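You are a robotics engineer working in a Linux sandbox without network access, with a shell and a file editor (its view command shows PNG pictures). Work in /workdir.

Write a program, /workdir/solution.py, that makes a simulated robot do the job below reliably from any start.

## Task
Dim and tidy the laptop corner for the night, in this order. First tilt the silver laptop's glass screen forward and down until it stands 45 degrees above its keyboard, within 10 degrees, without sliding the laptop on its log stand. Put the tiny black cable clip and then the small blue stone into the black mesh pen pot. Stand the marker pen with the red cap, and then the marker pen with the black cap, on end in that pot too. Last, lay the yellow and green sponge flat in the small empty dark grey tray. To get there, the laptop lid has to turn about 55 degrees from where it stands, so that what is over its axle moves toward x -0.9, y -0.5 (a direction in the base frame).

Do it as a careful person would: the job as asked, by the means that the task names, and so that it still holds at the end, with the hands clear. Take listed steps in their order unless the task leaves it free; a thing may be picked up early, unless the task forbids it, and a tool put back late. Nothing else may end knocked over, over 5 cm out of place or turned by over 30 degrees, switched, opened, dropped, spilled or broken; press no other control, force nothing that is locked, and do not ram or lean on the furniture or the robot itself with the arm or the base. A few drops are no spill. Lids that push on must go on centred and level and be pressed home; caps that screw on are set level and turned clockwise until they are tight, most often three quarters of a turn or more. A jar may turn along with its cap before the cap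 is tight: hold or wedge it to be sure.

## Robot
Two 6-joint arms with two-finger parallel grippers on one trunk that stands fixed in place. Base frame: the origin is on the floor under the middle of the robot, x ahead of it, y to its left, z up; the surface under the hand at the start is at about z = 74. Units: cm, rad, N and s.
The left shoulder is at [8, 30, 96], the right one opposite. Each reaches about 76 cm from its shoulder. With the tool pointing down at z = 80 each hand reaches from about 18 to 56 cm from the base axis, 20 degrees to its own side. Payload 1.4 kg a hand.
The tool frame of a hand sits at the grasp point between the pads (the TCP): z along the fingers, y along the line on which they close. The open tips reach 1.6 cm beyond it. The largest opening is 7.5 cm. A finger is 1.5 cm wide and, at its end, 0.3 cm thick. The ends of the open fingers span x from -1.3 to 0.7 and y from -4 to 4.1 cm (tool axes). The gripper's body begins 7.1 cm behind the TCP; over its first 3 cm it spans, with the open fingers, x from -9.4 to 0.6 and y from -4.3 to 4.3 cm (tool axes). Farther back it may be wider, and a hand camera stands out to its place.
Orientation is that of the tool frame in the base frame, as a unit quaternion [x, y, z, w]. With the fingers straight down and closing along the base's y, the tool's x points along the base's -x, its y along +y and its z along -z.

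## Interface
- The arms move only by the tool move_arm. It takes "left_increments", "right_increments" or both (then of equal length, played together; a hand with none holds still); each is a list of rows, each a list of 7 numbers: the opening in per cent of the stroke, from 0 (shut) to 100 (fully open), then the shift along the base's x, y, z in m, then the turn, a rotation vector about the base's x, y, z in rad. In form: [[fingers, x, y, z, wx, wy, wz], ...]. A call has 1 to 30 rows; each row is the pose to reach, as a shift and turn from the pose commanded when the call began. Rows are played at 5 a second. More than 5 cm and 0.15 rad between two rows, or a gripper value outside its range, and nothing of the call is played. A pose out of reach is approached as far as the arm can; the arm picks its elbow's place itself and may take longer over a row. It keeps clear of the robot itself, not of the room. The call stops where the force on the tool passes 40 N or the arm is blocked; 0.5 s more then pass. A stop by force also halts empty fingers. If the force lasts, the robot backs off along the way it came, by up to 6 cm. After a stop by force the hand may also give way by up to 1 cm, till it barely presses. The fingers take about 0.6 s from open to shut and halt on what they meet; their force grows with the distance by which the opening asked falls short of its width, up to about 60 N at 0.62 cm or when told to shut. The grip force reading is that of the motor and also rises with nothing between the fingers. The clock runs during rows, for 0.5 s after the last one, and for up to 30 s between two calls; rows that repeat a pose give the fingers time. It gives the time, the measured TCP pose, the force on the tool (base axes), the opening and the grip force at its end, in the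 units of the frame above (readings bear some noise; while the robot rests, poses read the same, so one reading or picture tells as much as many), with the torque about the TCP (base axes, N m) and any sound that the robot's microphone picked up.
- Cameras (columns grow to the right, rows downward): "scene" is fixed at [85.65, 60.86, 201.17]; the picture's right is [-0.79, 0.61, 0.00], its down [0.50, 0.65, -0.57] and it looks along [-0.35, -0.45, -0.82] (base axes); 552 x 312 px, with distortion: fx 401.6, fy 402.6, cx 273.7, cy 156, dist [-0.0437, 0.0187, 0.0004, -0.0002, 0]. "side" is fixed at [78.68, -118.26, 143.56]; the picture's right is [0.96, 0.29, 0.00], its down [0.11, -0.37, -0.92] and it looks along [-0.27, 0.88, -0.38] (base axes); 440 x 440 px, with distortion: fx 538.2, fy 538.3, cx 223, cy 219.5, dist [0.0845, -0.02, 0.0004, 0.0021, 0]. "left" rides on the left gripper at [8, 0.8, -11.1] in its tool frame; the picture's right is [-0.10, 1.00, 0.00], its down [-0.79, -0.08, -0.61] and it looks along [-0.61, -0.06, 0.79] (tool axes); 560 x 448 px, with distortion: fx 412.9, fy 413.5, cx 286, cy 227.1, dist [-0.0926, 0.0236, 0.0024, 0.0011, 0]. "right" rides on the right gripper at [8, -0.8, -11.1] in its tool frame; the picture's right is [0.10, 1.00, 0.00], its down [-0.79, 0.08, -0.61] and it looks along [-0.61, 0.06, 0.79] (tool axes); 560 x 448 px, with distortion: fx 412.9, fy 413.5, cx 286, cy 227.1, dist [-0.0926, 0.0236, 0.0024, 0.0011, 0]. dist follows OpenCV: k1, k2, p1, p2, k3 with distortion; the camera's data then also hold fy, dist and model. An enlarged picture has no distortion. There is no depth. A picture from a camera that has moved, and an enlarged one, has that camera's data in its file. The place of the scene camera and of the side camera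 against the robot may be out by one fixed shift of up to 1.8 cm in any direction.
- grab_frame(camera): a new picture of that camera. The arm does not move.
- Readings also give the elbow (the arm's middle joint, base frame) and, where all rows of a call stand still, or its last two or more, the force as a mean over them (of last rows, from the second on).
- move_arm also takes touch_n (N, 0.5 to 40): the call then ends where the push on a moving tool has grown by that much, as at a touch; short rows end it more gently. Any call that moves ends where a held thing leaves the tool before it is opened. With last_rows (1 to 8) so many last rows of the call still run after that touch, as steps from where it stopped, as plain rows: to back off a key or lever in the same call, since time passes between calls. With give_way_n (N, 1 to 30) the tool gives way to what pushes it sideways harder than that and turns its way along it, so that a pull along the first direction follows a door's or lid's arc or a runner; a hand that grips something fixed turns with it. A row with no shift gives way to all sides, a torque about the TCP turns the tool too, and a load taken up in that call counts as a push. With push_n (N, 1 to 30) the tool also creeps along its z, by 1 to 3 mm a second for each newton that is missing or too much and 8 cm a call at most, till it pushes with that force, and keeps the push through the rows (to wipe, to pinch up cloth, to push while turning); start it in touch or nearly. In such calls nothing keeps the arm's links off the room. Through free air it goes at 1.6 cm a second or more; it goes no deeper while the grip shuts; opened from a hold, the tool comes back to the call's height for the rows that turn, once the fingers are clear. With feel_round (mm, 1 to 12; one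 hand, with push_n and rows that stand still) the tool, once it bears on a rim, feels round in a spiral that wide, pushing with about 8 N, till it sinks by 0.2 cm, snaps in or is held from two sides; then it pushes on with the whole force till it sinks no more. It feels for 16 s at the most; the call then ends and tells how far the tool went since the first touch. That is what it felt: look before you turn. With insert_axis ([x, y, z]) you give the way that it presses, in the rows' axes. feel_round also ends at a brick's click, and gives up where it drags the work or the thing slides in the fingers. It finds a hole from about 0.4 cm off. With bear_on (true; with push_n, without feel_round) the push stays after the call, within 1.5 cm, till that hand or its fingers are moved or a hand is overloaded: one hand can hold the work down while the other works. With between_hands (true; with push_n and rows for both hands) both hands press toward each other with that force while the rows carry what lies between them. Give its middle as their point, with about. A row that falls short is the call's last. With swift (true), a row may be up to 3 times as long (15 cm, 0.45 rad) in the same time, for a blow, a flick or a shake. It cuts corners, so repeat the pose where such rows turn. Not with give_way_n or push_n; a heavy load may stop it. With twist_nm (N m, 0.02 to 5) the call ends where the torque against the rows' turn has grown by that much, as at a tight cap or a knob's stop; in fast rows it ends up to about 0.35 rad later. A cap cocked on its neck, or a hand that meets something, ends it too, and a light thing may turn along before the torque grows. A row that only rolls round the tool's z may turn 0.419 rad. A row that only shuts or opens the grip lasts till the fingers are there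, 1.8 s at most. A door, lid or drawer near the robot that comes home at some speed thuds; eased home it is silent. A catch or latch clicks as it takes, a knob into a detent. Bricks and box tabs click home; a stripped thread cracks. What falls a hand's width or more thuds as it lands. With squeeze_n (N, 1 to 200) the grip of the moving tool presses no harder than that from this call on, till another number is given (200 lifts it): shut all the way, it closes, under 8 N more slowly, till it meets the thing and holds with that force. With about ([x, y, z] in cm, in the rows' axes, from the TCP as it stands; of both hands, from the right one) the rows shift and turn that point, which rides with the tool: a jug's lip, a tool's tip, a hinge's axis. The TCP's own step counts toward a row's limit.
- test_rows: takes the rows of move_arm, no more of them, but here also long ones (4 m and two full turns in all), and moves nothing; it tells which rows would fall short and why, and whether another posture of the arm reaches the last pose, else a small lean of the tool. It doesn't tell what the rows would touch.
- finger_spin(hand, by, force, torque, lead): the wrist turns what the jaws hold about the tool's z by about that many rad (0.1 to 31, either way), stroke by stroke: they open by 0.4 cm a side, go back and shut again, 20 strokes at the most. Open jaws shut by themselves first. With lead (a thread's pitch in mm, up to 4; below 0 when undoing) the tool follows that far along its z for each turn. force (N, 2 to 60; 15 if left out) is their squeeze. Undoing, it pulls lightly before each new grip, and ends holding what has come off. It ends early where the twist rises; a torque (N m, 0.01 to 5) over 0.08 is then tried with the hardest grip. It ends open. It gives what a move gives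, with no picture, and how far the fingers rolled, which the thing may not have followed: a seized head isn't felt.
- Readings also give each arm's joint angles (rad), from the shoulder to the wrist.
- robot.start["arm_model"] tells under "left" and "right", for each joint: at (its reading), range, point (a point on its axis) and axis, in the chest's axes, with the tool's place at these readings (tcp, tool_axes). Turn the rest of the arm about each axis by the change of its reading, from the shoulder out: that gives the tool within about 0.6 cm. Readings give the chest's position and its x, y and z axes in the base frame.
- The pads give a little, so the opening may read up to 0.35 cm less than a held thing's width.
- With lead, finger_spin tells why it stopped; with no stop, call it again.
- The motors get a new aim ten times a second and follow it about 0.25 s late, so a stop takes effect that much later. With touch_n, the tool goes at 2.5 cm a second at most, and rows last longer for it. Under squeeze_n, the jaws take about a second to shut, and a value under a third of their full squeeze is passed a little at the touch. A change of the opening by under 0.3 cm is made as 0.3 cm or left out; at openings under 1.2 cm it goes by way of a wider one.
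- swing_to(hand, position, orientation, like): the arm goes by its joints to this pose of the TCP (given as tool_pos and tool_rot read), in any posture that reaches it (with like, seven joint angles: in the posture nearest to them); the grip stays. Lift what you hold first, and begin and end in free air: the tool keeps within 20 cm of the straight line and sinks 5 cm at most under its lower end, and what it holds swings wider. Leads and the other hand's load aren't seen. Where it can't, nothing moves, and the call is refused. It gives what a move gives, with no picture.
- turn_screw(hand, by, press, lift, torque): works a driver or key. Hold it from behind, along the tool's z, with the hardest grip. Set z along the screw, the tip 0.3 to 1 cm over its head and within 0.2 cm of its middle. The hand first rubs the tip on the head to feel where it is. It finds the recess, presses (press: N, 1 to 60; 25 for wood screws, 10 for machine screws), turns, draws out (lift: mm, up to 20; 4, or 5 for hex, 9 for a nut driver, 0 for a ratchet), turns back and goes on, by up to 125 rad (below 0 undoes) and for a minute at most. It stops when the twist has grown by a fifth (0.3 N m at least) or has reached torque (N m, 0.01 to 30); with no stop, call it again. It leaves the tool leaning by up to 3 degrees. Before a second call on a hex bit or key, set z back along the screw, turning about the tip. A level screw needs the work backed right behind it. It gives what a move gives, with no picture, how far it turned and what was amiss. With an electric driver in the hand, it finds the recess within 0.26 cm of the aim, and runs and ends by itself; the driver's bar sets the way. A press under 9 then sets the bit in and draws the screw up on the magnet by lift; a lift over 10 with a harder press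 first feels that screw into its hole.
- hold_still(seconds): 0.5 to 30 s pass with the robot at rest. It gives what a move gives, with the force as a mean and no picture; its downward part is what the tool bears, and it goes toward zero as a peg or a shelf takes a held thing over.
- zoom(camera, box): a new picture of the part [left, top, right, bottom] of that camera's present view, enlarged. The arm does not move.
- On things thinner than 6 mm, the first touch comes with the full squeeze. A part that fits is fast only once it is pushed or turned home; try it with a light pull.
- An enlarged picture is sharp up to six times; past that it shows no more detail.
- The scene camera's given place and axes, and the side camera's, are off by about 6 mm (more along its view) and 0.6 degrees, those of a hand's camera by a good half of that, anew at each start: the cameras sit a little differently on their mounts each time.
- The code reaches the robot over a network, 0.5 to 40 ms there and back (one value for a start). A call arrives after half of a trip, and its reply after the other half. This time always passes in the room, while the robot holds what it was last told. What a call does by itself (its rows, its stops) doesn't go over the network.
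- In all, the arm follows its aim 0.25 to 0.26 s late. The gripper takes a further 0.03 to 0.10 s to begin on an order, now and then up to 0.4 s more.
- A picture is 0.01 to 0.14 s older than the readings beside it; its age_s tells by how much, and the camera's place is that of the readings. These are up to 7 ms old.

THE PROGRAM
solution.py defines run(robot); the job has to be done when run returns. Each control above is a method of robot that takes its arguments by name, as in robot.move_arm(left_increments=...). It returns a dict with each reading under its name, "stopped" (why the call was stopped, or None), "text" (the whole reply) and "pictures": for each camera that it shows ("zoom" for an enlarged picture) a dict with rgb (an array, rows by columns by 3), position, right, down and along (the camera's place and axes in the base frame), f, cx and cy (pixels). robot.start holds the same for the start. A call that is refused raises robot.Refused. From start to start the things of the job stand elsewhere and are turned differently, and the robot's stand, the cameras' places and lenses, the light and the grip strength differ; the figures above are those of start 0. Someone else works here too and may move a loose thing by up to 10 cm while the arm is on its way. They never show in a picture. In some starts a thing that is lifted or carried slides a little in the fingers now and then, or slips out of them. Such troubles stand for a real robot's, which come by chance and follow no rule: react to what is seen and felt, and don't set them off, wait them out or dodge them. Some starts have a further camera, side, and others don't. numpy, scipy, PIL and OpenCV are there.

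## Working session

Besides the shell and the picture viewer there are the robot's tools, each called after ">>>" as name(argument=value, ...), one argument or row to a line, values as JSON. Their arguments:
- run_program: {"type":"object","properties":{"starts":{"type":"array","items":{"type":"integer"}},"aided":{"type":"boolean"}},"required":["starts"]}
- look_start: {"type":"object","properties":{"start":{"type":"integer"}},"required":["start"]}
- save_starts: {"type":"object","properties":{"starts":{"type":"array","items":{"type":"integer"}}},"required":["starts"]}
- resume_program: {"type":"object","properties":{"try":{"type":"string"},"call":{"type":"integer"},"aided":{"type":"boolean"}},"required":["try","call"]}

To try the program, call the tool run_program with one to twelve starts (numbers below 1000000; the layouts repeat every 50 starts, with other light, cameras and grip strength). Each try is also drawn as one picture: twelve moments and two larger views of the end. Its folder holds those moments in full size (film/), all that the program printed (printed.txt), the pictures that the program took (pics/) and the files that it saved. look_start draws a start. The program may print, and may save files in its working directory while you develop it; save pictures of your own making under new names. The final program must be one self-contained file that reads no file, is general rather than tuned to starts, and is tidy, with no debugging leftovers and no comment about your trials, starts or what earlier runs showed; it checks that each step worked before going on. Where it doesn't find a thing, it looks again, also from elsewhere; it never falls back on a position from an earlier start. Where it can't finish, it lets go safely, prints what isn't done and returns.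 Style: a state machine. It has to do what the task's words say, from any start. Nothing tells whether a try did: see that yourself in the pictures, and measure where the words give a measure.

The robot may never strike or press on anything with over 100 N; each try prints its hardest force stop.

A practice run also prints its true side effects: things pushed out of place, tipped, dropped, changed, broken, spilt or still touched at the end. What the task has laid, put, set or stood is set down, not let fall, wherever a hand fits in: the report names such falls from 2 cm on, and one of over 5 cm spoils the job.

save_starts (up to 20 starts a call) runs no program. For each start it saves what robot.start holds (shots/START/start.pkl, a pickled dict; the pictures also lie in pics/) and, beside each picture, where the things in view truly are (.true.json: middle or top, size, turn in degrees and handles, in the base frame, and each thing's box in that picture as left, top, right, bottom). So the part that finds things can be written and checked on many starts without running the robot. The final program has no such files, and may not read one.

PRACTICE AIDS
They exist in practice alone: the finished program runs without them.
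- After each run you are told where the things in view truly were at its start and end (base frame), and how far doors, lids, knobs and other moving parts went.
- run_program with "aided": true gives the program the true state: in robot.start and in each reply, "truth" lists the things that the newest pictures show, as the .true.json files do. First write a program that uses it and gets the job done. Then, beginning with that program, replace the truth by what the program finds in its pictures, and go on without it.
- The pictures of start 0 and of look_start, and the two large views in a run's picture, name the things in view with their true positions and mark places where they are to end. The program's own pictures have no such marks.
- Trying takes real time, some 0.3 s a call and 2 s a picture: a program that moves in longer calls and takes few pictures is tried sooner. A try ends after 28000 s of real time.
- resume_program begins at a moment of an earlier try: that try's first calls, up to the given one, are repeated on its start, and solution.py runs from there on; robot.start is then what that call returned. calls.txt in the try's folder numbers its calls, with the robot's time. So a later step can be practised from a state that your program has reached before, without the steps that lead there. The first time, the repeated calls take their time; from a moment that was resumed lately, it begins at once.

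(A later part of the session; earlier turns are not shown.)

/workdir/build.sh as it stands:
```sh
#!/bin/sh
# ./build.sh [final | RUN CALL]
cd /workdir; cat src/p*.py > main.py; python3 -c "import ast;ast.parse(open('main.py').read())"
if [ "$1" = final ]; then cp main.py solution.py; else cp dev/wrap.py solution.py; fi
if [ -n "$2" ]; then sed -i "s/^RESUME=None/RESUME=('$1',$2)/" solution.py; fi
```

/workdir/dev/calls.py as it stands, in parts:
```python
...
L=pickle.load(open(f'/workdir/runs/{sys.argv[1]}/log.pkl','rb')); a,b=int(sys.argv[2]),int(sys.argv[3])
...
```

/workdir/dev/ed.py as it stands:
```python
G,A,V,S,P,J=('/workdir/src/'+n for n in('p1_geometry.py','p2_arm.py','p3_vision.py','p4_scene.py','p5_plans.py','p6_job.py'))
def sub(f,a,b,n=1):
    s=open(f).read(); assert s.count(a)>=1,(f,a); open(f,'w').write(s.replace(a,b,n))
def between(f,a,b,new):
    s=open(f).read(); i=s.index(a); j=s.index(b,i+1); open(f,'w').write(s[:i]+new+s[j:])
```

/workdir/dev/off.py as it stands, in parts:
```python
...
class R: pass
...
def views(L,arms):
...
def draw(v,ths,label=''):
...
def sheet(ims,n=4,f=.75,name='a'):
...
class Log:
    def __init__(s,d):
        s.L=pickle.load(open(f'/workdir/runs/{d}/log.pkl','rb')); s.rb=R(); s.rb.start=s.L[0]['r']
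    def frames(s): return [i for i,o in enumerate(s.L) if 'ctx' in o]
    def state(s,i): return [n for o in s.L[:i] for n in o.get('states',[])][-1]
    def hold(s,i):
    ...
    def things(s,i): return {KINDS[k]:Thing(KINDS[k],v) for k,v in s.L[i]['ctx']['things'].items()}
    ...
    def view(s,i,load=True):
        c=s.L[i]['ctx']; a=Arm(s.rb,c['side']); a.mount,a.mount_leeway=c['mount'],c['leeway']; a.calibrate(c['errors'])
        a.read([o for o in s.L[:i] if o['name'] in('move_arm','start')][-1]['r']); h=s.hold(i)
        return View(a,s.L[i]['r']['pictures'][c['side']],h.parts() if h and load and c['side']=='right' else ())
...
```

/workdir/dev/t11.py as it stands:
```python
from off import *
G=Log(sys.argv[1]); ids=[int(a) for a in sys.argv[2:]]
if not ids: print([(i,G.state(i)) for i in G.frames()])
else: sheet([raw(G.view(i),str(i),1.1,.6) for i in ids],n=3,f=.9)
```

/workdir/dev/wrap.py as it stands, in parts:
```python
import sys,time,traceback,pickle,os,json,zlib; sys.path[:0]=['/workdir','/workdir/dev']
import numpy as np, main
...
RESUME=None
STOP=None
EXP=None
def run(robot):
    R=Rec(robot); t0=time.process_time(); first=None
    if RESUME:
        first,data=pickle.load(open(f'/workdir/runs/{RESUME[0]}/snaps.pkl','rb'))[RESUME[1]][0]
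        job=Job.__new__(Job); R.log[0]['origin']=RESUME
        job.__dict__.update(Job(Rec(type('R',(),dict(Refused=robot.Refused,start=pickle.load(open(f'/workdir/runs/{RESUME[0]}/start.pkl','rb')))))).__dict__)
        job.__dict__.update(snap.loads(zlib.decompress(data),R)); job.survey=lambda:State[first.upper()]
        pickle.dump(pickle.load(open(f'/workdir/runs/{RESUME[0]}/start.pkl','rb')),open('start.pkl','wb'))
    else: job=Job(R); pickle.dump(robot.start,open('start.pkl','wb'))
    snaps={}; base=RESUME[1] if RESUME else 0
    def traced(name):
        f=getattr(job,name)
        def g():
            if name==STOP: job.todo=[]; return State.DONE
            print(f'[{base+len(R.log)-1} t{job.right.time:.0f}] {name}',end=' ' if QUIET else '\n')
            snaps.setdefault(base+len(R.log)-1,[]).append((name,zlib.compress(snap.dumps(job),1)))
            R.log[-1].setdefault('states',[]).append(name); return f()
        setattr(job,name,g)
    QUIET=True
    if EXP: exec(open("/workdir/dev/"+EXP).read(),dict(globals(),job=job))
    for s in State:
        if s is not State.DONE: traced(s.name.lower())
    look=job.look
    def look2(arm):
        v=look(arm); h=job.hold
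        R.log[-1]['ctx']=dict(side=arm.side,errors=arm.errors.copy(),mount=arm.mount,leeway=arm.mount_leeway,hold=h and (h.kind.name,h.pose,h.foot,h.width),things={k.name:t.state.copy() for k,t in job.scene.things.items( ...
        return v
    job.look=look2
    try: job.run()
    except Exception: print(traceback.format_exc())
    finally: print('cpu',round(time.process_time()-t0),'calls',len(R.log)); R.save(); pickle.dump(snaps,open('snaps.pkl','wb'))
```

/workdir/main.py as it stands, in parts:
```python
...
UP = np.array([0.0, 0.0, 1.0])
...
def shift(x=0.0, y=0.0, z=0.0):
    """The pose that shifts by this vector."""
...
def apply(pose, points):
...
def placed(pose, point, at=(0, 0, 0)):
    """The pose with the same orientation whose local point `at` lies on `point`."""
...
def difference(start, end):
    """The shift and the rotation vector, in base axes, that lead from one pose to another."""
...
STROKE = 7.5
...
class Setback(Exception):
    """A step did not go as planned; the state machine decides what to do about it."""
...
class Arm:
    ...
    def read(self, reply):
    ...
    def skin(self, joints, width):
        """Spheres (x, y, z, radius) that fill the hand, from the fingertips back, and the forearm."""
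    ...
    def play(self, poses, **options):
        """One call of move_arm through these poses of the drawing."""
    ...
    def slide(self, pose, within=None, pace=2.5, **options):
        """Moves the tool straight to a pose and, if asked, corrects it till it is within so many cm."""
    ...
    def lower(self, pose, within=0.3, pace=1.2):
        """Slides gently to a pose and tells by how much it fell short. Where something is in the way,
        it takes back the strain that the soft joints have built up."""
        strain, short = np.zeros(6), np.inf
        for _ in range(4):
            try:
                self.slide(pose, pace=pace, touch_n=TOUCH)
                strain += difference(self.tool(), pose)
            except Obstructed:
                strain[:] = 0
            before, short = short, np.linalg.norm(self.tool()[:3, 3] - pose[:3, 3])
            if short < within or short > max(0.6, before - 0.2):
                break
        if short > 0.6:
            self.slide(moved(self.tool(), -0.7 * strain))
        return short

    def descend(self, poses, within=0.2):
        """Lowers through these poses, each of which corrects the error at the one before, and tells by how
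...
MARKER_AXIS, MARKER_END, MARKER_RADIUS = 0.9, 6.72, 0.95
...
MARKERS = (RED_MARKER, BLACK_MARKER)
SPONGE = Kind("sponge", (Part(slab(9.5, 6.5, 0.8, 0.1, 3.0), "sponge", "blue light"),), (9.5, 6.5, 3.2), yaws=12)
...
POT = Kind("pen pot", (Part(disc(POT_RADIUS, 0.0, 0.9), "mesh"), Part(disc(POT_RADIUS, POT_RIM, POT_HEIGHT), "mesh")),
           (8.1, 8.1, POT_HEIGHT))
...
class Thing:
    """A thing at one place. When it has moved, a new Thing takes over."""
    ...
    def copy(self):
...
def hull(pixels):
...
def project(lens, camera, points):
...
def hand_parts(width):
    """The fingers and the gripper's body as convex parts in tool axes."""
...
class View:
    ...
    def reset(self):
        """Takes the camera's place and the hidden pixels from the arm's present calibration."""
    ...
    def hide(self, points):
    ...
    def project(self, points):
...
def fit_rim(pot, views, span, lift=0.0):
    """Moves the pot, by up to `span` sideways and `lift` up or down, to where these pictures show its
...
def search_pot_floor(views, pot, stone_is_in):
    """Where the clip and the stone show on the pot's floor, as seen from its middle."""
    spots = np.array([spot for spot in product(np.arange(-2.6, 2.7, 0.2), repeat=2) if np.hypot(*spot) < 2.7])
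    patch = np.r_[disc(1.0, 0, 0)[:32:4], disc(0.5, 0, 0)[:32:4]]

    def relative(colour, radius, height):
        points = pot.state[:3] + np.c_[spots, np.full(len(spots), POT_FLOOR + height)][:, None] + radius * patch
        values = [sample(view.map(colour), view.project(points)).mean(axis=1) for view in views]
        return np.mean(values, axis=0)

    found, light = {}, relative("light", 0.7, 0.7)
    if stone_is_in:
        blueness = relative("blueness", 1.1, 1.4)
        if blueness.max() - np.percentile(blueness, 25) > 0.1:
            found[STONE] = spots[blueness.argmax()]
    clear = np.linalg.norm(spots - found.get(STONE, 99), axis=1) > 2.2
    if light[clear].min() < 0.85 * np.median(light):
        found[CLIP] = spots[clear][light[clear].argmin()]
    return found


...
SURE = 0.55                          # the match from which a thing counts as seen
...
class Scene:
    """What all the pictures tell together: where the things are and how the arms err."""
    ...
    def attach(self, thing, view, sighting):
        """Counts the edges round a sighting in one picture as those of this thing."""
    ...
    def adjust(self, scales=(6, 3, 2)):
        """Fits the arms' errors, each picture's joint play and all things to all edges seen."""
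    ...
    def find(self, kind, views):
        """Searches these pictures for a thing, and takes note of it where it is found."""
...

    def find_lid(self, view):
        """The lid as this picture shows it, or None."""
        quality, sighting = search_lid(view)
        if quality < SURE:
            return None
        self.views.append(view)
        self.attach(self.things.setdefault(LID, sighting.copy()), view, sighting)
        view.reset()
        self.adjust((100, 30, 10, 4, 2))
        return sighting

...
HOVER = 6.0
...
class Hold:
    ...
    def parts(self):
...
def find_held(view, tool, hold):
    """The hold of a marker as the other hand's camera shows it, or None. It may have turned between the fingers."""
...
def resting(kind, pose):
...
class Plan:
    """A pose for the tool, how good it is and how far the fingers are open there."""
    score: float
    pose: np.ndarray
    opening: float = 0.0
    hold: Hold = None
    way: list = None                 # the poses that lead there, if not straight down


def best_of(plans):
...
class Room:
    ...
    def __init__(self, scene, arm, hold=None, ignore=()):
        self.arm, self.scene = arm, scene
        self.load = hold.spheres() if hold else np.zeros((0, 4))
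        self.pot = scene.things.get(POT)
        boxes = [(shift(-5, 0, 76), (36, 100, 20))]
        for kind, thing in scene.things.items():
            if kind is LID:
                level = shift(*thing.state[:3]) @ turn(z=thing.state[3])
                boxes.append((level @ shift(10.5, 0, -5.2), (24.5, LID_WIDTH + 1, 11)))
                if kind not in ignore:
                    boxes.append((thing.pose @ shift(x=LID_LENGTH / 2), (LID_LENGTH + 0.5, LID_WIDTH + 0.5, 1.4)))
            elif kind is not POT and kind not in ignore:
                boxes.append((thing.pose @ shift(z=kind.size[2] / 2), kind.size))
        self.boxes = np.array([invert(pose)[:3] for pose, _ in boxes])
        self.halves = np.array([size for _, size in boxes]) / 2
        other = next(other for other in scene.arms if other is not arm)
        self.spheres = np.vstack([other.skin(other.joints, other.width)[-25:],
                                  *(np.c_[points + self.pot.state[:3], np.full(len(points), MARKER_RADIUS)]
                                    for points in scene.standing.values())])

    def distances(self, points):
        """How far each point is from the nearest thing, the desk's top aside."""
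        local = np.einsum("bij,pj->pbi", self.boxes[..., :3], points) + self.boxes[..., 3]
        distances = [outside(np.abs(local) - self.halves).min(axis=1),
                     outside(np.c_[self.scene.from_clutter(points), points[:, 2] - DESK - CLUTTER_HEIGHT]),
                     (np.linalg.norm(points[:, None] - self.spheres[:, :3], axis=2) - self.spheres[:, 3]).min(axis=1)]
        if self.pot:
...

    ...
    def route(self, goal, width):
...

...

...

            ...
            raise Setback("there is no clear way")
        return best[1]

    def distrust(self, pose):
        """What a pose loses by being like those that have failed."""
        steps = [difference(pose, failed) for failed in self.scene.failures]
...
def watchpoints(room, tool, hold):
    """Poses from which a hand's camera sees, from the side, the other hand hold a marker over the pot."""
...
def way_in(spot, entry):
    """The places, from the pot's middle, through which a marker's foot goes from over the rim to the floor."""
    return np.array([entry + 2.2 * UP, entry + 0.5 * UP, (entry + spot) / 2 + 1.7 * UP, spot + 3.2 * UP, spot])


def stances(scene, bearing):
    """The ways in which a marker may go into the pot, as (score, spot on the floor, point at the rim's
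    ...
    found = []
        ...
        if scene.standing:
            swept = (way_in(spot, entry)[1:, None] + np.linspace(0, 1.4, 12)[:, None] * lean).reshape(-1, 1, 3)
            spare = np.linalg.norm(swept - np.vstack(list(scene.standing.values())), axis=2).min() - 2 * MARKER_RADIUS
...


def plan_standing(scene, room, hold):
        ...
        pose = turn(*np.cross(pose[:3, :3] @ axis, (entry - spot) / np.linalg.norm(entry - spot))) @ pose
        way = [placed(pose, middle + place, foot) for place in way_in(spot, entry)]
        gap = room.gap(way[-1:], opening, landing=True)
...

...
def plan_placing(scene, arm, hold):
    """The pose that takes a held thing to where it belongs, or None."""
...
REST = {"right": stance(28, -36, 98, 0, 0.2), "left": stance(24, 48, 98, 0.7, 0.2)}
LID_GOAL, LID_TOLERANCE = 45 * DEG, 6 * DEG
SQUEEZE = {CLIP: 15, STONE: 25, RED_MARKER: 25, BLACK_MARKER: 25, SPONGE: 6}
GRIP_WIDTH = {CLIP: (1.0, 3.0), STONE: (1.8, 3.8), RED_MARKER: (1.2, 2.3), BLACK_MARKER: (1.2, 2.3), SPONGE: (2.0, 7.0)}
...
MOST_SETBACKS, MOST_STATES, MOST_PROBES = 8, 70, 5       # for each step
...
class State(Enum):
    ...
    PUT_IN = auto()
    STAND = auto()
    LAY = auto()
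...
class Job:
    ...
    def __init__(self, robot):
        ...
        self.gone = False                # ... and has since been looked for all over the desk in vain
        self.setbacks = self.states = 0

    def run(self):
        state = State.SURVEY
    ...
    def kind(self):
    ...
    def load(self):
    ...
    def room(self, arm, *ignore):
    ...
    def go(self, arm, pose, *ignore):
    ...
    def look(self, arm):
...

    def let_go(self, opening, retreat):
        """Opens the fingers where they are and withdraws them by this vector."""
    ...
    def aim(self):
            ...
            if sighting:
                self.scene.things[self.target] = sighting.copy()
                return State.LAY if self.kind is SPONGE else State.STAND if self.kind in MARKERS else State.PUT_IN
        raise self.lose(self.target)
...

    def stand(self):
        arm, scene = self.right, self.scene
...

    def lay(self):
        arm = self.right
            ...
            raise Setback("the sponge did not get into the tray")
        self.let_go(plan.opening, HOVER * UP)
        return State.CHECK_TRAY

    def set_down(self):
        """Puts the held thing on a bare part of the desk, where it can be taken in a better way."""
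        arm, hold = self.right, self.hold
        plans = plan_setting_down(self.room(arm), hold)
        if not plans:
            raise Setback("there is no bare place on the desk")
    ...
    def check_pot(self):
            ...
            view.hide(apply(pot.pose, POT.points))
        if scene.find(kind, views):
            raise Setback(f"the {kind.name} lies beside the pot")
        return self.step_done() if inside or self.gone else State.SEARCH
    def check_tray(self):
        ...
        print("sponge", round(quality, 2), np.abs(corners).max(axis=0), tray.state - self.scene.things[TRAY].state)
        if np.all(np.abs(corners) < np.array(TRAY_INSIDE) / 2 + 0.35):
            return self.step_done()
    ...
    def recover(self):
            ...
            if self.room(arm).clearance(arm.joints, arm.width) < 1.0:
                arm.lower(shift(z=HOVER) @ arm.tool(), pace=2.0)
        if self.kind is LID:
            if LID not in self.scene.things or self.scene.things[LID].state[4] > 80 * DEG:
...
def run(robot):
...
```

```bash
cd /workdir; cat > /tmp/e.py <<'E'
from ed import *
sub(A,'strain, short = np.zeros(6), np.inf','strain, short = np.zeros(6), 1.7')
sub(A,'        if short > 0.6:\n','        if short > max(within, 0.6):\n')
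between(P,'        self.spheres = np.vstack([other.skin','    def distances','''        fingers = [(*apply(other.tool(), (x, y * other.width, z)), radius)
                   for x, z, radius in ((-0.5, 0, 1.8), (-2.5, -4, 3.3)) for y in (-0.5, 0.5)]
        markers = [(*point + self.pot.state[:3], MARKER_RADIUS) for points in scene.standing.values() for point in points]
        self.spheres = np.r_[other.skin(other.joints, other.width)[-25:], fingers + markers]

''')
sub(P,"way: list = None                 # the poses that lead there, if not straight down","way: np.ndarray = None           # for a marker, the places of its foot from the pot's middle")
between(P,'    return np.array([entry + 2.2 * UP','def stances','''    middle = entry * [0.5, 0.5, 1]
    return np.array([middle + 3 * UP, middle + 0.6 * UP, middle - 1.3 * UP, (entry + spot) / 2 + 1.2 * UP,
                     spot + 3.2 * UP, spot + 1.3 * UP, spot])


''')
sub(P,'swept = (way_in(spot, entry)[1:, None]','swept = (way_in(spot, entry)[2:, None]')
between(P,'        way = [placed(pose, middle + place, foot)','    return best\n\n\ndef plan_laying','''        way = way_in(spot, entry)
        poses = [placed(pose, middle + place, foot) for place in way[[-1, 0, 2, 4]]]
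        gap = room.gap(poses[:1], opening, landing=True)
        if gap > 0.25 and room.gap(poses[1:], opening, landing=True) > 0.25:
            score += 2 * min(gap, 1.0) - room.distrust(poses[0])
            best = best_of((best, Plan(score, poses[0], opening, way=way)))
''')
sub(S,'    def find_lid(self, view):','''    def align(self, view):
        """Calibrates an arm on the pot, if this picture shows it."""
        pot = self.things[POT].copy()
        sightings = [Thing(POT, pot.state + [0, 0, lift, 0, 0]) for lift in (0, -1.2, 1.2)]
        quality, sighting = max(((fit_rim(seed, [view], 4.0), seed) for seed in sightings), key=lambda find: find[0])
        print("align", round(quality, 2), sighting.state[:3] - pot.state[:3])
        if quality > 0.7 * SURE:
            pot.leeway = np.array([0.1, 0.1, 0.03, 1.0, 1e-3])
            self.views.append(view)
            self.attach(pot, view, sighting)
            self.adjust((100, 30, 10, 4, 2))

    def find_lid(self, view):''')
sub(J,'    STAND = auto()','    OFFER = auto()\n    STAND = auto()')
sub(J,'State.STAND if self.kind in MARKERS else','State.OFFER if self.kind in MARKERS else')
sub(J,"        self.setbacks = self.states = 0\n\n    def run","        self.watching = False            # whether the left hand has come to look at the pot\n        self.setbacks = self.states = 0\n\n    def run")
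sub(J,'    def let_go(self','''    def watch(self):
        """Takes the pot's place and the held marker's pose from the left hand's camera."""
        arm, scene, tool = self.left, self.scene, self.right.tool()
        if not self.watching:
            poses = watchpoints(self.room(arm), tool, self.hold)
            if not poses:
                raise Setback("the left hand has no view of the pot")
            arm.opening = STROKE
            self.go(arm, poses[3 * self.setbacks % len(poses)])
        view = self.look(arm)
        if not self.watching:
            self.watching = True
            scene.align(view)
            view.play[:] = 0
            view.reset()
        for part in hand_parts(self.right.width):
            view.hide(apply(tool, part))
        pot = scene.things[POT].copy()
        quality = fit_rim(pot, [view], 3.0)
        print("pot", round(quality, 2), pot.state[:3] - scene.things[POT].state[:3], end=" ")
        hold = find_held(view, tool, self.hold)
        if hold is None or quality < 0.7 * SURE:
            raise Setback("the left camera does not show the marker over the pot")
        self.hold, scene.things[POT] = hold, pot

    def park(self):
        if self.watching:
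            self.go(self.left, REST["left"])
            self.watching = False

    def foot_at(self, place):
        """The planned pose with the held marker's foot at a place, which is given from the pot's middle."""
        return placed(self.plan.pose, self.scene.things[POT].state[:3] + place, self.hold.ends()[0])

    def let_go(self''')
between(J,'    def stand(self):','    def lay(self):','''    def offer(self):
        """Holds the marker over the pot, till the left camera shows it there as planned."""
        plan = self.plan = plan_placing(self.scene, self.right, self.hold)
        if plan is None:
            return State.SET_DOWN
        planned = self.foot_at(plan.way[0])
        self.go(self.right, planned)
        self.released = True
        self.watch()
        return State.STAND if np.linalg.norm(difference(planned, self.foot_at(plan.way[0]))) < 1.0 else State.OFFER

    def stand(self):
        arm, scene, plan = self.right, self.scene, self.plan
        way = [self.foot_at(place) for place in plan.way]
        arm.slide(shift(z=1.2) @ way[1])
        arm.descend(way[1:], within=0.4)
        short = (arm.tool() - way[-1])[2, 3]
        print("short", round(short, 2), "spot", plan.way[-1], "score", round(plan.score, 1))
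        if short > 3.2 or short > 0.8 and len(scene.blocked) < MOST_PROBES:
            arm.slide(way[0], pace=2.0)
            if short > 3.2:
                scene.failures.append(plan.pose)
                raise Setback(f"the {self.kind.name} did not get into the pot")
            scene.blocked.append(plan.way[-1, :2])
            return State.OFFER
        self.feet[self.kind] = self.hold.foot
        ends = apply(arm.tool(), self.hold.ends())
        scene.standing[self.kind] = np.linspace(*ends, 18) - scene.things[POT].state[:3]
        scene.blocked.clear()
        self.let_go(plan.opening, (ends[1] - ends[0]) * 0.45)
        self.park()
        return State.CHECK_POT

''')
sub(J,'''                arm.lower(shift(z=HOVER) @ arm.tool(), pace=2.0)
''','''                arm.slide(shift(z=HOVER) @ arm.tool(), pace=2.0)
        self.park()
''')
sub(J,'''        arm, hold = self.right, self.hold
        plans = plan_setting''','''        arm, hold = self.right, self.hold
        self.park()
        plans = plan_setting''')
sub(J,"        if scene.find(kind, views):\n","        if not (inside and kind in MARKERS) and scene.find(kind, views):\n")
sub(V,'relative("light", 0.7, 0.7)','relative("light", 0.7, 0.4)')
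sub(V,'relative("blueness", 1.1, 1.4)','relative("blueness", 1.1, 0.8)')
sub(J,'SPONGE: 6}','SPONGE: 2}')
sub(J,'''        self.let_go(plan.opening, HOVER * UP)
        return State.CHECK_TRAY''','''        self.let_go(plan.opening, HOVER * UP)
        return State.CHECK_TRAY''')
E
PYTHONPATH=dev python3 /tmp/e.py; cat > dev/x1.py <<'E'
# sponge cycles with several squeezes
import main
def truth(n): return [t for o in job.robot.log[::-1] for t in o['r'].get('truth',[]) if t['name']==n and 'centre' in t][0]
job.tilt_lid=lambda:(job.go(job.left,REST['left']),job.todo.__setitem__(slice(None),[SPONGE]),State.APPROACH)[-1]
seq=[2,3,1.2,2,3,1.2,2,3,1.2,2,3,1.2,2,2]; ct=job.check_tray; main.SQUEEZE[SPONGE]=seq.pop(0)
def check():
    w=job.plan and job.robot.log[-3]['r'].get('right_width'); r=ct(); s=truth('sponge'); t=truth('parts tray')
    print('RESULT sq',main.SQUEEZE[SPONGE],'w',w,np.array(s['centre'])-t['centre'],s.get('top_z'))
    if not seq or s['centre'][2]>80: job.todo=[]; return State.DONE
    main.SQUEEZE[SPONGE]=seq.pop(0); job.todo=[SPONGE]; job.setbacks=job.states=0
    if r is State.FINISH: job.scene.things[SPONGE]=job.seen
    return State.APPROACH
job.check_tray=check
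E
python3 - <<'E'
import sys; sys.path.insert(0,'/workdir/dev')
from ed import *
sub(J,'''        if np.all(np.abs(corners) <''','''        self.seen = sponge
        if np.all(np.abs(corners) <''')
s=open('/workdir/dev/wrap.py').read()
a=s.index('    if EXP: exec'); b=s.index('\n',a)+1; line=s[a:b]; s=s[:a]+s[b:]
s=s.replace('    try: job.run()',line+'    try: job.run()'); open('/workdir/dev/wrap.py','w').write(s)
E
./build.sh 017_start4 128; cat dev/rec.py
```

```text
import pickle, numpy as np
class Rec:
    """Records every call; hides the truth from the program."""
    def __init__(s,robot):
        s._r=robot; s.Refused=robot.Refused; s.log=[dict(name='start',args={},r=robot.start)]; s.truth=robot.start.get('truth'); s.start={k:v for k,v in robot.start.items() if k!='truth'}
    def __getattr__(s,name):
        def call(**k):
            r=getattr(s._r,name)(**k); s.log.append(dict(name=name,args=k,r=r))
            if 'truth' in r: s.truth=r['truth']
            return {k:v for k,v in r.items() if k!='truth'}
        return call
    def save(s): pickle.dump(s.log,open('log.pkl','wb'))
```

>>> resume_program(
  try="017_start4",
  call=128,
  aided=true,
)

```text
start 4: the program ran to its end; ended at 305 s after 0 calls; force stops 0; side effects: marker is still touched; picture: runs/018_start4/film.png
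truly, at the start (base frame, cm): laptop lid middle [59.0, 27.9, 95.8], turned to 100.1 degrees (shut 0.0, open 125.0); cable clip middle [34.2, -19.5, 75.1], turned -96.0 degrees; pen pot middle [55.4, -9.0, 78.9], turned 78.0 degrees; blue stone middle [42.9, -8.3, 75.2], turned 22.0 degrees; marker pen middle [35.6, -30.4, 74.9], turned 143.0 degrees; pen pot top [55.4, -9.0, 74.4], turned 78.0 degrees; marker pen middle [47.6, -15.3, 74.9], turned 88.0 degrees; sponge middle [31.6, -10.1, 75.6]; parts tray top [56.0, -22.0, 74.3], turned -90.0 degrees; laptop function key middle [40.8, 30.1, 84.2], slid to -0.0 (shut 0.0, open 0.2); laptop control key middle [39.7, 32.0, 84.2], slid to -0.0 (shut 0.0, open 0.2); laptop alt key middle [41.9, 28.2, 84.2], slid to -0.0 (shut 0.0, open 0.2); laptop shift key middle [42.1, 32.1, 84.2], slid to -0.0 (shut 0.0, open 0.2); laptop z key middle [43.8, 29.3, 84.2], slid to -0.0 (shut 0.0, open 0.2); laptop a key middle [44.6, 32.3, 84.2], slid to -0.0 (shut 0.0, open 0.2); laptop caps key middle [43.5, 34.2, 84.2], slid to -0.0 (shut 0.0, open 0.2)
truly, at the end (base frame, cm): laptop lid middle [50.2, 22.9, 92.5], turned to 43.9 degrees (shut 0.0, open 125.0); cable clip middle [54.3, -10.5, 75.5], turned 115.0 degrees; pen pot middle [55.4, -8.7, 78.9], turned 78.0 degrees; blue stone middle [56.8, -7.7, 75.8], turned -153.0 degrees; marker pen middle [55.9, -8.8, 80.6], turned 146.0 degrees; pen pot top [55.4, -8.7, 74.4], turned 78.0 degrees; marker pen middle [53.3, -20.2, 83.2], turned -162.0 degrees; sponge middle [31.6, -10.1, 75.6]; parts tray top [56.0, -22.0, 74.3], turned -90.0 degrees; parts tray middle [56.0, -22.0, 74.8], turned -90.0 degrees; midi keyboard low g key middle [68.0, -21.4, 79.4], turned to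 -0.0 degrees (shut 0.0, open 3.0); midi keyboard low a key middle [68.0, -23.7, 79.4], turned to -0.0 degrees (shut 0.0, open 3.0); midi keyboard low f key middle [68.7, -18.9, 79.4], turned to -0.0 degrees (shut 0.0, open 3.0); midi keyboard low d key middle [67.6, -14.3, 79.4], turned to -0.0 degrees (shut 0.0, open 3.0); midi keyboard low e key middle [68.8, -16.8, 79.4], turned to -0.0 degrees (shut 0.0, open 3.0); midi keyboard low b key middle [68.7, -26.2, 79.4], turned to -0.0 degrees (shut 0.0, open 3.0)
truly, parts that move: laptop lid turns from 0 (shut) to 125 (open) degrees: 100.1 at the start, 43.9 to 100.1 on the way, 43.9 at the end; laptop function key slides from 0 (shut) to 2 (open) mm: -0 at the start, -0 to -0 on the way, -0 at the end; laptop control key slides from 0 (shut) to 2 (open) mm: -0 at the start, -0 to -0 on the way, -0 at the end; laptop alt key slides from 0 (shut) to 2 (open) mm: -0 at the start, -0 to -0 on the way, -0 at the end; laptop shift key slides from 0 (shut) to 2 (open) mm: -0 at the start, -0 to -0 on the way, -0 at the end; laptop z key slides from 0 (shut) to 2 (open) mm: -0 at the start, -0 to -0 on the way, -0 at the end; laptop a key slides from 0 (shut) to 2 (open) mm: -0 at the start, -0 to -0 on the way, -0 at the end; laptop caps key slides from 0 (shut) to 2 (open) mm: -0 at the start, -0 to -0 on the way, -0 at the end
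[128 t305] survey [128 t305] stand Traceback (most recent call last):
  File "solution.py", line 38, in run
    try: job.run()
         ~~~~~~~^^
  File "/workdir/main.py", line 1573, in run
    state = getattr(self, state.name.lower())()
  File "solution.py", line 26, in g
    R.log[-1].setdefault('states',[]).append(name); return f()
                                                           ~^^
  File "/workdir/main.py", line 1851, in stand
    way = [self.foot_at(place) for place in plan.way]
                                            ^^^^^^^^
TypeError: 'NoneType' object is not iterable

cpu 0 calls 1
```

```bash
cd /workdir; cat > build.sh <<'E'
#!/bin/sh
# ./build.sh [final | RUN CALL [STATE]]   (EXP=x1.py STOP=approach in the environment)
cd /workdir; cat src/p*.py > main.py; python3 -c "import ast;ast.parse(open('main.py').read())"
if [ "$1" = final ]; then cp main.py solution.py; exit; fi
cp dev/wrap.py solution.py
if [ -n "$2" ]; then sed -i "s/^RESUME=None/RESUME=('$1',$2,'$3')/" solution.py; fi
if [ -n "$EXP" ]; then sed -i "s/^EXP=None/EXP='$EXP'/" solution.py; fi
if [ -n "$STOP" ]; then sed -i "s/^STOP=None/STOP='$STOP'/" solution.py; fi
E
python3 - <<'E'
import sys; sys.path.insert(0,'/workdir/dev')
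from ed import *
sub('/workdir/dev/wrap.py',"State[first.upper()]","State[(RESUME[2] or first).upper()]")
sub('/workdir/dev/wrap.py',"things={k.name","tool=job.right.tool(),rwidth=job.right.width,watching=job.watching,things={k.name")
sub('/workdir/dev/off.py',"s.rb=R(); s.rb.start=s.L[0]['r']","s.rb=R(); s.rb.start=s.L[0]['r']\n        if 'origin' in s.L[0]: s.rb.start=pickle.load(open(f'/workdir/runs/{d}/start.pkl','rb')); s.base=s.L[0]['origin'][1]")
sub('/workdir/dev/off.py',"a.read([o for o in s.L[:i] if o['name'] in('move_arm','start')][-1]['r'])","a.read([o for o in s.L[:i] if 'right_width' in o['r']][-1]['r'])")
sub('/workdir/dev/off.py',"for n in o.get('states',[])][-1]","for n in o.get('states',[])][-1] if i else ''")
sub('/workdir/dev/wrap.py',"        pickle.dump(pickle.load(open(f","        R.log[0]['r']={**{k:v for k,v in pickle.load(open(f'/workdir/runs/{RESUME[0]}/start.pkl','rb')).items() if k=='pictures'},**R.log[0]['r']}\n        pickle.dump(pickle.load(open(f")
E
./build.sh 017_start4 128 offer
```

```text
(no output)
```

>>> resume_program(
  try="017_start4",
  call=128,
  aided=true,
)

```text
start 4: the program ran to its end; ended at 415 s after 45 calls; force stops 0; side effects: none; picture: runs/019_start4/film.png
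truly, at the start (base frame, cm): laptop lid middle [59.0, 27.9, 95.8], turned to 100.1 degrees (shut 0.0, open 125.0); cable clip middle [34.2, -19.5, 75.1], turned -96.0 degrees; pen pot middle [55.4, -9.0, 78.9], turned 78.0 degrees; blue stone middle [42.9, -8.3, 75.2], turned 22.0 degrees; marker pen middle [35.6, -30.4, 74.9], turned 143.0 degrees; pen pot top [55.4, -9.0, 74.4], turned 78.0 degrees; marker pen middle [47.6, -15.3, 74.9], turned 88.0 degrees; sponge middle [31.6, -10.1, 75.6]; parts tray top [56.0, -22.0, 74.3], turned -90.0 degrees; laptop function key middle [40.8, 30.1, 84.2], slid to -0.0 (shut 0.0, open 0.2); laptop control key middle [39.7, 32.0, 84.2], slid to -0.0 (shut 0.0, open 0.2); laptop alt key middle [41.9, 28.2, 84.2], slid to -0.0 (shut 0.0, open 0.2); laptop shift key middle [42.1, 32.1, 84.2], slid to -0.0 (shut 0.0, open 0.2); laptop z key middle [43.8, 29.3, 84.2], slid to -0.0 (shut 0.0, open 0.2); laptop a key middle [44.6, 32.3, 84.2], slid to -0.0 (shut 0.0, open 0.2); laptop caps key middle [43.5, 34.2, 84.2], slid to -0.0 (shut 0.0, open 0.2)
truly, at the end (base frame, cm): laptop lid middle [50.2, 22.9, 92.5], turned to 43.9 degrees (shut 0.0, open 125.0); cable clip middle [54.8, -10.5, 75.5], turned 114.0 degrees; pen pot middle [56.0, -8.7, 78.9], turned 81.0 degrees; blue stone middle [57.4, -7.7, 75.8], turned -150.0 degrees; marker pen middle [56.8, -8.3, 80.6], turned 157.0 degrees; pen pot top [56.0, -8.7, 74.4], turned 81.0 degrees; marker pen middle [54.8, -9.1, 80.6], turned -39.0 degrees; sponge middle [55.6, -21.7, 76.0]; parts tray top [56.0, -22.0, 74.3], turned -90.0 degrees; laptop control key middle [39.7, 32.0, 84.2], slid to -0.0 (shut 0.0, open 0.2); laptop caps key middle [43.5, 34.2, 84.2],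 slid to -0.0 (shut 0.0, open 0.2); laptop shift key middle [42.1, 32.1, 84.2], slid to -0.0 (shut 0.0, open 0.2); laptop function key middle [40.8, 30.1, 84.2], slid to -0.0 (shut 0.0, open 0.2); laptop a key middle [44.5, 32.3, 84.2], slid to -0.0 (shut 0.0, open 0.2); laptop escape key middle [47.2, 36.3, 84.2], slid to -0.0 (shut 0.0, open 0.2); laptop alt key middle [41.9, 28.2, 84.2], slid to -0.0 (shut 0.0, open 0.2)
truly, parts that move: laptop lid turns from 0 (shut) to 125 (open) degrees: 100.1 at the start, 43.9 to 100.1 on the way, 43.9 at the end; laptop function key slides from 0 (shut) to 2 (open) mm: -0 at the start, -0 to -0 on the way, -0 at the end; laptop control key slides from 0 (shut) to 2 (open) mm: -0 at the start, -0 to -0 on the way, -0 at the end; laptop alt key slides from 0 (shut) to 2 (open) mm: -0 at the start, -0 to -0 on the way, -0 at the end; laptop shift key slides from 0 (shut) to 2 (open) mm: -0 at the start, -0 to -0 on the way, -0 at the end; laptop z key slides from 0 (shut) to 2 (open) mm: -0 at the start, -0 to -0 on the way, -0 at the end; laptop a key slides from 0 (shut) to 2 (open) mm: -0 at the start, -0 to -0 on the way, -0 at the end; laptop caps key slides from 0 (shut) to 2 (open) mm: -0 at the start, -0 to -0 on the way, -0 at the end
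[128 t305] survey [128 t305] offer align 0.86 [-0.7  -0.37  0.  ]
pot 0.85 [-0.11  0.05  0.  ] held 0.77 [-0.5   0.   -0.1   0.   -0.43]
[131 t310] offer pot 0.84 [ 0.1  -0.05  0.  ] held 0.91 [ 0.07  0.01  0.22 -0.01  0.03]
[133 t323] stand short 0.66 spot [ 0.76 -2.85  0.4 ] score 5.6
[145 t343] check_pot standing marker with the red cap 0.68 [[-1.33  1.42  0.76]
 [ 3.88 -0.98 12.02]]
standing marker with the black cap 0.58 [[ 0.85 -2.39  0.75]
 [-3.75  1.2  11.97]]
Done: stand the marker with the black cap in the pot.
[149 t357] approach [153 t371] grasp [158 t382] aim [160 t387] lay [167 t401] check_tray sponge 0.57 [5.11 3.6 ] [ 0.16 -0.2  -0.17  0.02  0.  ]
Done: lay the sponge in the tray.
[171 t410] finish cpu 18 calls 46
```

```bash
cd /workdir/dev; cat > t33.py <<'E'
# left watch pictures: fit + error against the truth
from off import *
import io,contextlib
ims=[]
for d in sys.argv[1:]:
  G=Log(d)
  for i in G.frames():
    c=G.L[i]['ctx']
    if c['side']!='left' or not c['hold']: continue
    v=G.view(i); h=G.hold(i); tool=c['tool']; S=Scene([v.arm]); S.things=G.things(i); buf=io.StringIO()
    with contextlib.redirect_stdout(buf):
        if not c['watching']: S.align(v); v.play[:]=0; v.reset()
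        for part in hand_parts(c['rwidth']): v.hide(apply(tool,part))
        pot=S.things[POT].copy(); q=fit_rim(pot,[v],3.0); n=find_held(v,tool,h)
    T=G.truth(i); P=[t for t in T if t['name']=='pen pot' and 'centre' in t]; im=draw(v,[pot],f'{d[4:]} {i}'); e=''
    if n:
        for p in n.parts(): cv2.polylines(im,[(hull(v.project(apply(tool,p)))*16).astype(np.int32)],True,(0,255,0),1,cv2.LINE_AA,4)
        m=apply(tool@n.pose,(0,0,MARKER_AXIS)); M=[np.array(t['centre']) for t in T if t['name']=='marker pen' and 'centre' in t]
        if M and P: e=m-pot.state[:3]-(min(M,key=lambda x:np.linalg.norm(x-m))-P[0]['centre']+[0,0,4.9])
    print(d[4:],i,f'pot {q:.2f}',buf.getvalue().replace('\n',' '),'err',e); ims.append(im[:330,90:480])
sheet(ims[:12],4,1)
E
python3 t33.py 019_start4; python3 calls.py 019_start4 1 17 | cut -c1-120
```

```text
start4 3 pot 0.85 align 0.86 [-0.7  -0.37  0.  ] held 0.77 [-0.56  0.06 -0.04  0.01 -0.43]  err [-0.05 -0.39  0.65]
start4 5 pot 0.84 held 0.91 [ 0.07  0.03  0.27 -0.01  0.03]  err [-0.06  0.03  0.53]
1 r 22 g0 [-2.05 11.6   8.69]  -> [52.09 -8.46 99.41] w 1.59 F [-0.8 -1.   1.9]  
2 l 26 g100 [  8.9  -48.11   8.  ]  -> [ 32.64   1.44 106.82] w 7.51 F [0.8 0.7 1.9]  
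3 grab_frame ['offer']
4 r 14 g0 [-0.76 -0.56 -1.56]  -> [51.47 -8.98 97.96] w 1.59 F [ 0.5 -0.3  1.5]  
5 grab_frame ['stand']
6 r 4 g0 [ 0.46  0.11 -1.15]  -> [51.81 -8.91 96.59] w 1.59 F [-1.  -0.2  0.2]  
7 r 4 g0 [ 0.14  0.04 -0.96] {'touch_n': 18.0} -> [52.06 -8.7  95.76] w 1.59 F [0.2 0.  1.6]  
8 r 5 g0 [-0.08 -0.17 -1.99] {'touch_n': 18.0} -> [51.94 -8.93 93.74] w 1.59 F [-0.3  0.4  1. ]  
9 r 5 g0 [ 0.39 -1.31 -2.21] {'touch_n': 18.0} -> [ 52.35 -10.08  91.59] w 1.59 F [ 0.3 -0.3  1.9]  
10 r 5 g0 [ 0.89 -0.7  -2.74] {'touch_n': 18.0} -> [ 53.19 -10.75  88.9 ] w 1.59 F [-0.6  0.8  1.7]  
11 r 5 g0 [ 0.07 -0.05 -1.99] {'touch_n': 18.0} -> [ 53.23 -10.86  86.84] w 1.59 F [-1.4 -0.9  1.8]  
12 r 5 g0 [ 0.04  0.1  -1.23] {'touch_n': 18.0} -> [ 53.65 -10.64  86.22] w 1.59 F [0.1 0.3 3.1]  
13 r 4 g0 [-0.43 -0.15 -0.67] {'touch_n': 18.0} -> [ 53.66 -10.64  86.17] w 1.59 F [-2.4 -0.4  2.8]  
14 r 4 g0 [0.61 0.19 0.91]  -> [ 53.79 -10.7   86.22] w 1.59 F [-1.4 -1.1  1.3]  
15 r 4 g43 [0. 0. 0.]  -> [ 53.77 -10.74  86.17] w 3.21 F [-2.4 -1.3  1.4]  
16 r 9 g43 [-1.18  0.63  5.92]  -> [ 52.3  -10.53  90.25] w 3.21 F [ 1.2 -0.8 -2.4]  
17 l 27 g100 [-8.99 47.99 -8.5 ]  -> [23.72 49.27 97.86] w 7.51 F [2.8 1.9 1.8]  ['check_pot']
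```

View /workdir/view/a.png

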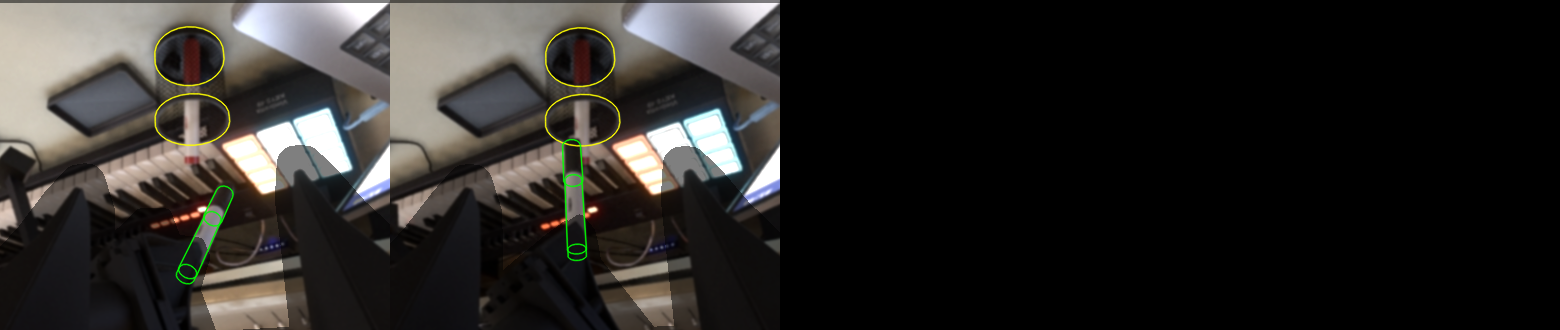

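```bash
cd /workdir; cat > /tmp/e.py <<'E'
from ed import *
sub(J,'arm.descend(way[1:], within=0.4)','arm.descend(way[1:], within=0.9)')
sub(J,'short > 0.8 and len','short > 1.0 and len')
sub(J,'''                self.scene.things[self.target] = sighting.copy()
''','''                self.scene.things[self.target] = resting(self.target, sighting.pose)
''')
E
PYTHONPATH=dev python3 /tmp/e.py; EXP=x1.py ./build.sh
```

```text
(no output)
```

>>> run_program(
  starts=[62],
  aided=true,
)

```text
start 62: the program ran to its end; ended at 241 s after 99 calls; force stops 0; side effects: sponge doesn't lie flat; picture: runs/020_start62/film.png
truly, at the start (base frame, cm): laptop lid middle [64.0, 27.9, 95.8], turned to 100.1 degrees (shut 0.0, open 125.0); cable clip middle [42.0, -32.0, 75.1], turned -32.0 degrees; pen pot middle [62.0, -7.0, 78.9], turned -90.0 degrees; blue stone middle [45.4, -15.0, 75.2], turned 16.0 degrees; marker pen middle [48.0, -32.4, 74.9], turned 101.0 degrees; pen pot top [62.0, -7.0, 74.4], turned -90.0 degrees; marker pen middle [59.0, -15.7, 74.9], turned -176.0 degrees; sponge middle [36.7, -23.3, 75.6]; parts tray top [59.8, -26.4, 74.3], turned 88.0 degrees; laptop control key middle [44.7, 32.0, 84.2], slid to -0.0 (shut 0.0, open 0.2); laptop function key middle [45.8, 30.1, 84.2], slid to -0.0 (shut 0.0, open 0.2); laptop alt key middle [46.9, 28.2, 84.2], slid to -0.0 (shut 0.0, open 0.2); laptop shift key middle [47.1, 32.1, 84.2], slid to -0.0 (shut 0.0, open 0.2); laptop z key middle [48.8, 29.3, 84.2], slid to -0.0 (shut 0.0, open 0.2); laptop caps key middle [48.5, 34.2, 84.2], slid to -0.0 (shut 0.0, open 0.2); laptop a key middle [49.6, 32.3, 84.2], slid to -0.0 (shut 0.0, open 0.2)
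truly, at the end (base frame, cm): laptop lid middle [64.0, 27.9, 95.8], turned to 100.1 degrees (shut 0.0, open 125.0); cable clip middle [42.0, -32.0, 75.1], turned -32.0 degrees; pen pot middle [62.0, -7.0, 78.9], turned -90.0 degrees; blue stone middle [45.4, -15.0, 75.2], turned 16.0 degrees; marker pen middle [48.0, -32.4, 74.9], turned 101.0 degrees; pen pot top [62.0, -7.0, 74.4], turned -90.0 degrees; marker pen middle [59.0, -15.7, 74.9], turned -176.0 degrees; sponge middle [57.8, -24.3, 78.5]; parts tray top [59.8, -26.4, 74.3], turned 89.0 degrees; laptop control key middle [44.7, 32.0, 84.2], slid to -0.0 (shut 0.0, open 0.2); laptop shift key middle [47.1, 32.1, 84.2], slid to -0.0 (shut 0.0, open 0.2); laptop caps key middle [48.5, 34.2, 84.2], slid to -0.0 (shut 0.0, open 0.2); laptop function key middle [45.8, 30.1, 84.2], slid to -0.0 (shut 0.0, open 0.2); laptop tab key middle [50.3, 35.2, 84.2], slid to -0.0 (shut 0.0, open 0.2); laptop a key middle [49.6, 32.3, 84.2], slid to -0.0 (shut 0.0, open 0.2); laptop alt key middle [46.9, 28.2, 84.2], slid to -0.0 (shut 0.0, open 0.2)
truly, parts that move: laptop lid turns from 0 (shut) to 125 (open) degrees: 100.1 at the start, 100.1 to 100.1 on the way, 100.1 at the end; laptop control key slides from 0 (shut) to 2 (open) mm: -0 at the start, -0 to -0 on the way, -0 at the end; laptop function key slides from 0 (shut) to 2 (open) mm: -0 at the start, -0 to -0 on the way, -0 at the end; laptop alt key slides from 0 (shut) to 2 (open) mm: -0 at the start, -0 to -0 on the way, -0 at the end; laptop shift key slides from 0 (shut) to 2 (open) mm: -0 at the start, -0 to -0 on the way, -0 at the end; laptop z key slides from 0 (shut) to 2 (open) mm: -0 at the start, -0 to -0 on the way, -0 at the end; laptop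 caps key slides from 0 (shut) to 2 (open) mm: -0 at the start, -0 to -0 on the way, -0 at the end; laptop a key slides from 0 (shut) to 2 (open) mm: -0 at the start, -0 to -0 on the way, -0 at the end
[0 t0] survey [17 t24] find_lid [27 t57] approach [31 t89] grasp [36 t99] aim [38 t102] lay [45 t116] check_tray Setback in CHECK_TRAY: the sponge does not show in the tray
[49 t124] recover [49 t124] search Setback in SEARCH: not to be found: sponge
[73 t178] recover [73 t178] search Setback in SEARCH: not to be found: sponge
[97 t235] finish Not done: lay the sponge in the tray.
cpu 70 calls 100
```

```bash
cd /workdir/dev; cat > t34.py <<'E'
from off import *
G=Log(sys.argv[1])
for i in range(int(sys.argv[2]),int(sys.argv[3])+1):
    r=G.L[i]['r']; t=[t for t in G.truth(i) if t['name']=='sponge']
    if t and G.L[i]['name']=='move_arm': print(i,r['right_tool_pos'],r['right_width'],r['right_finger_force'],t[0]['centre'],t[0]['top_z'])
E
python3 t34.py 020_start62 34 47; python3 t11.py 020_start62 38 47 49; ls ../runs/020_start62/film
```

```text
34 [36.76, -23.5, 77.21] 7.45 0.0 [36.7, -23.3, 75.6] 77.2
35 [36.74, -23.54, 77.07] 6.16 0.9 [36.5, -23.4, 75.6] 77.2
36 [36.31, -23.48, 82.52] 5.79 2.1 [36.0, -23.5, 80.9] 82.5
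37 [46.74, -23.17, 92.58] 5.79 2.6 [46.5, -22.9, 90.8] 92.8
39 [59.91, -26.62, 84.55] 5.79 2.2 [59.6, -26.3, 82.7] 84.7
40 [59.59, -26.72, 82.39] 5.79 2.5 [59.3, -26.4, 80.6] 82.5
41 [59.69, -26.77, 81.04] 5.79 2.2 [59.4, -26.4, 79.2] 81.1
42 [59.68, -26.75, 79.68] 5.79 1.3 [59.4, -26.5, 77.9] 79.8
43 [59.63, -26.73, 78.06] 5.79 2.5 [59.4, -26.6, 76.3] 78.2
44 [59.67, -26.76, 77.99] 7.5 0.1 [59.6, -26.6, 76.0] 77.6
45 [59.26, -26.82, 82.59] 7.5 0.1 [59.3, -26.6, 80.1] 82.1
46 [54.24, -26.82, 89.25] 7.5 0.1 [57.8, -24.3, 78.5] 82.6
00_0s.png
01_16s.png
02_57s.png
03_71s.png
04_87s.png
05_99s.png
06_121s.png
07_138s.png
08_157s.png
09_178s.png
10_222s.png
11_241s.png
```

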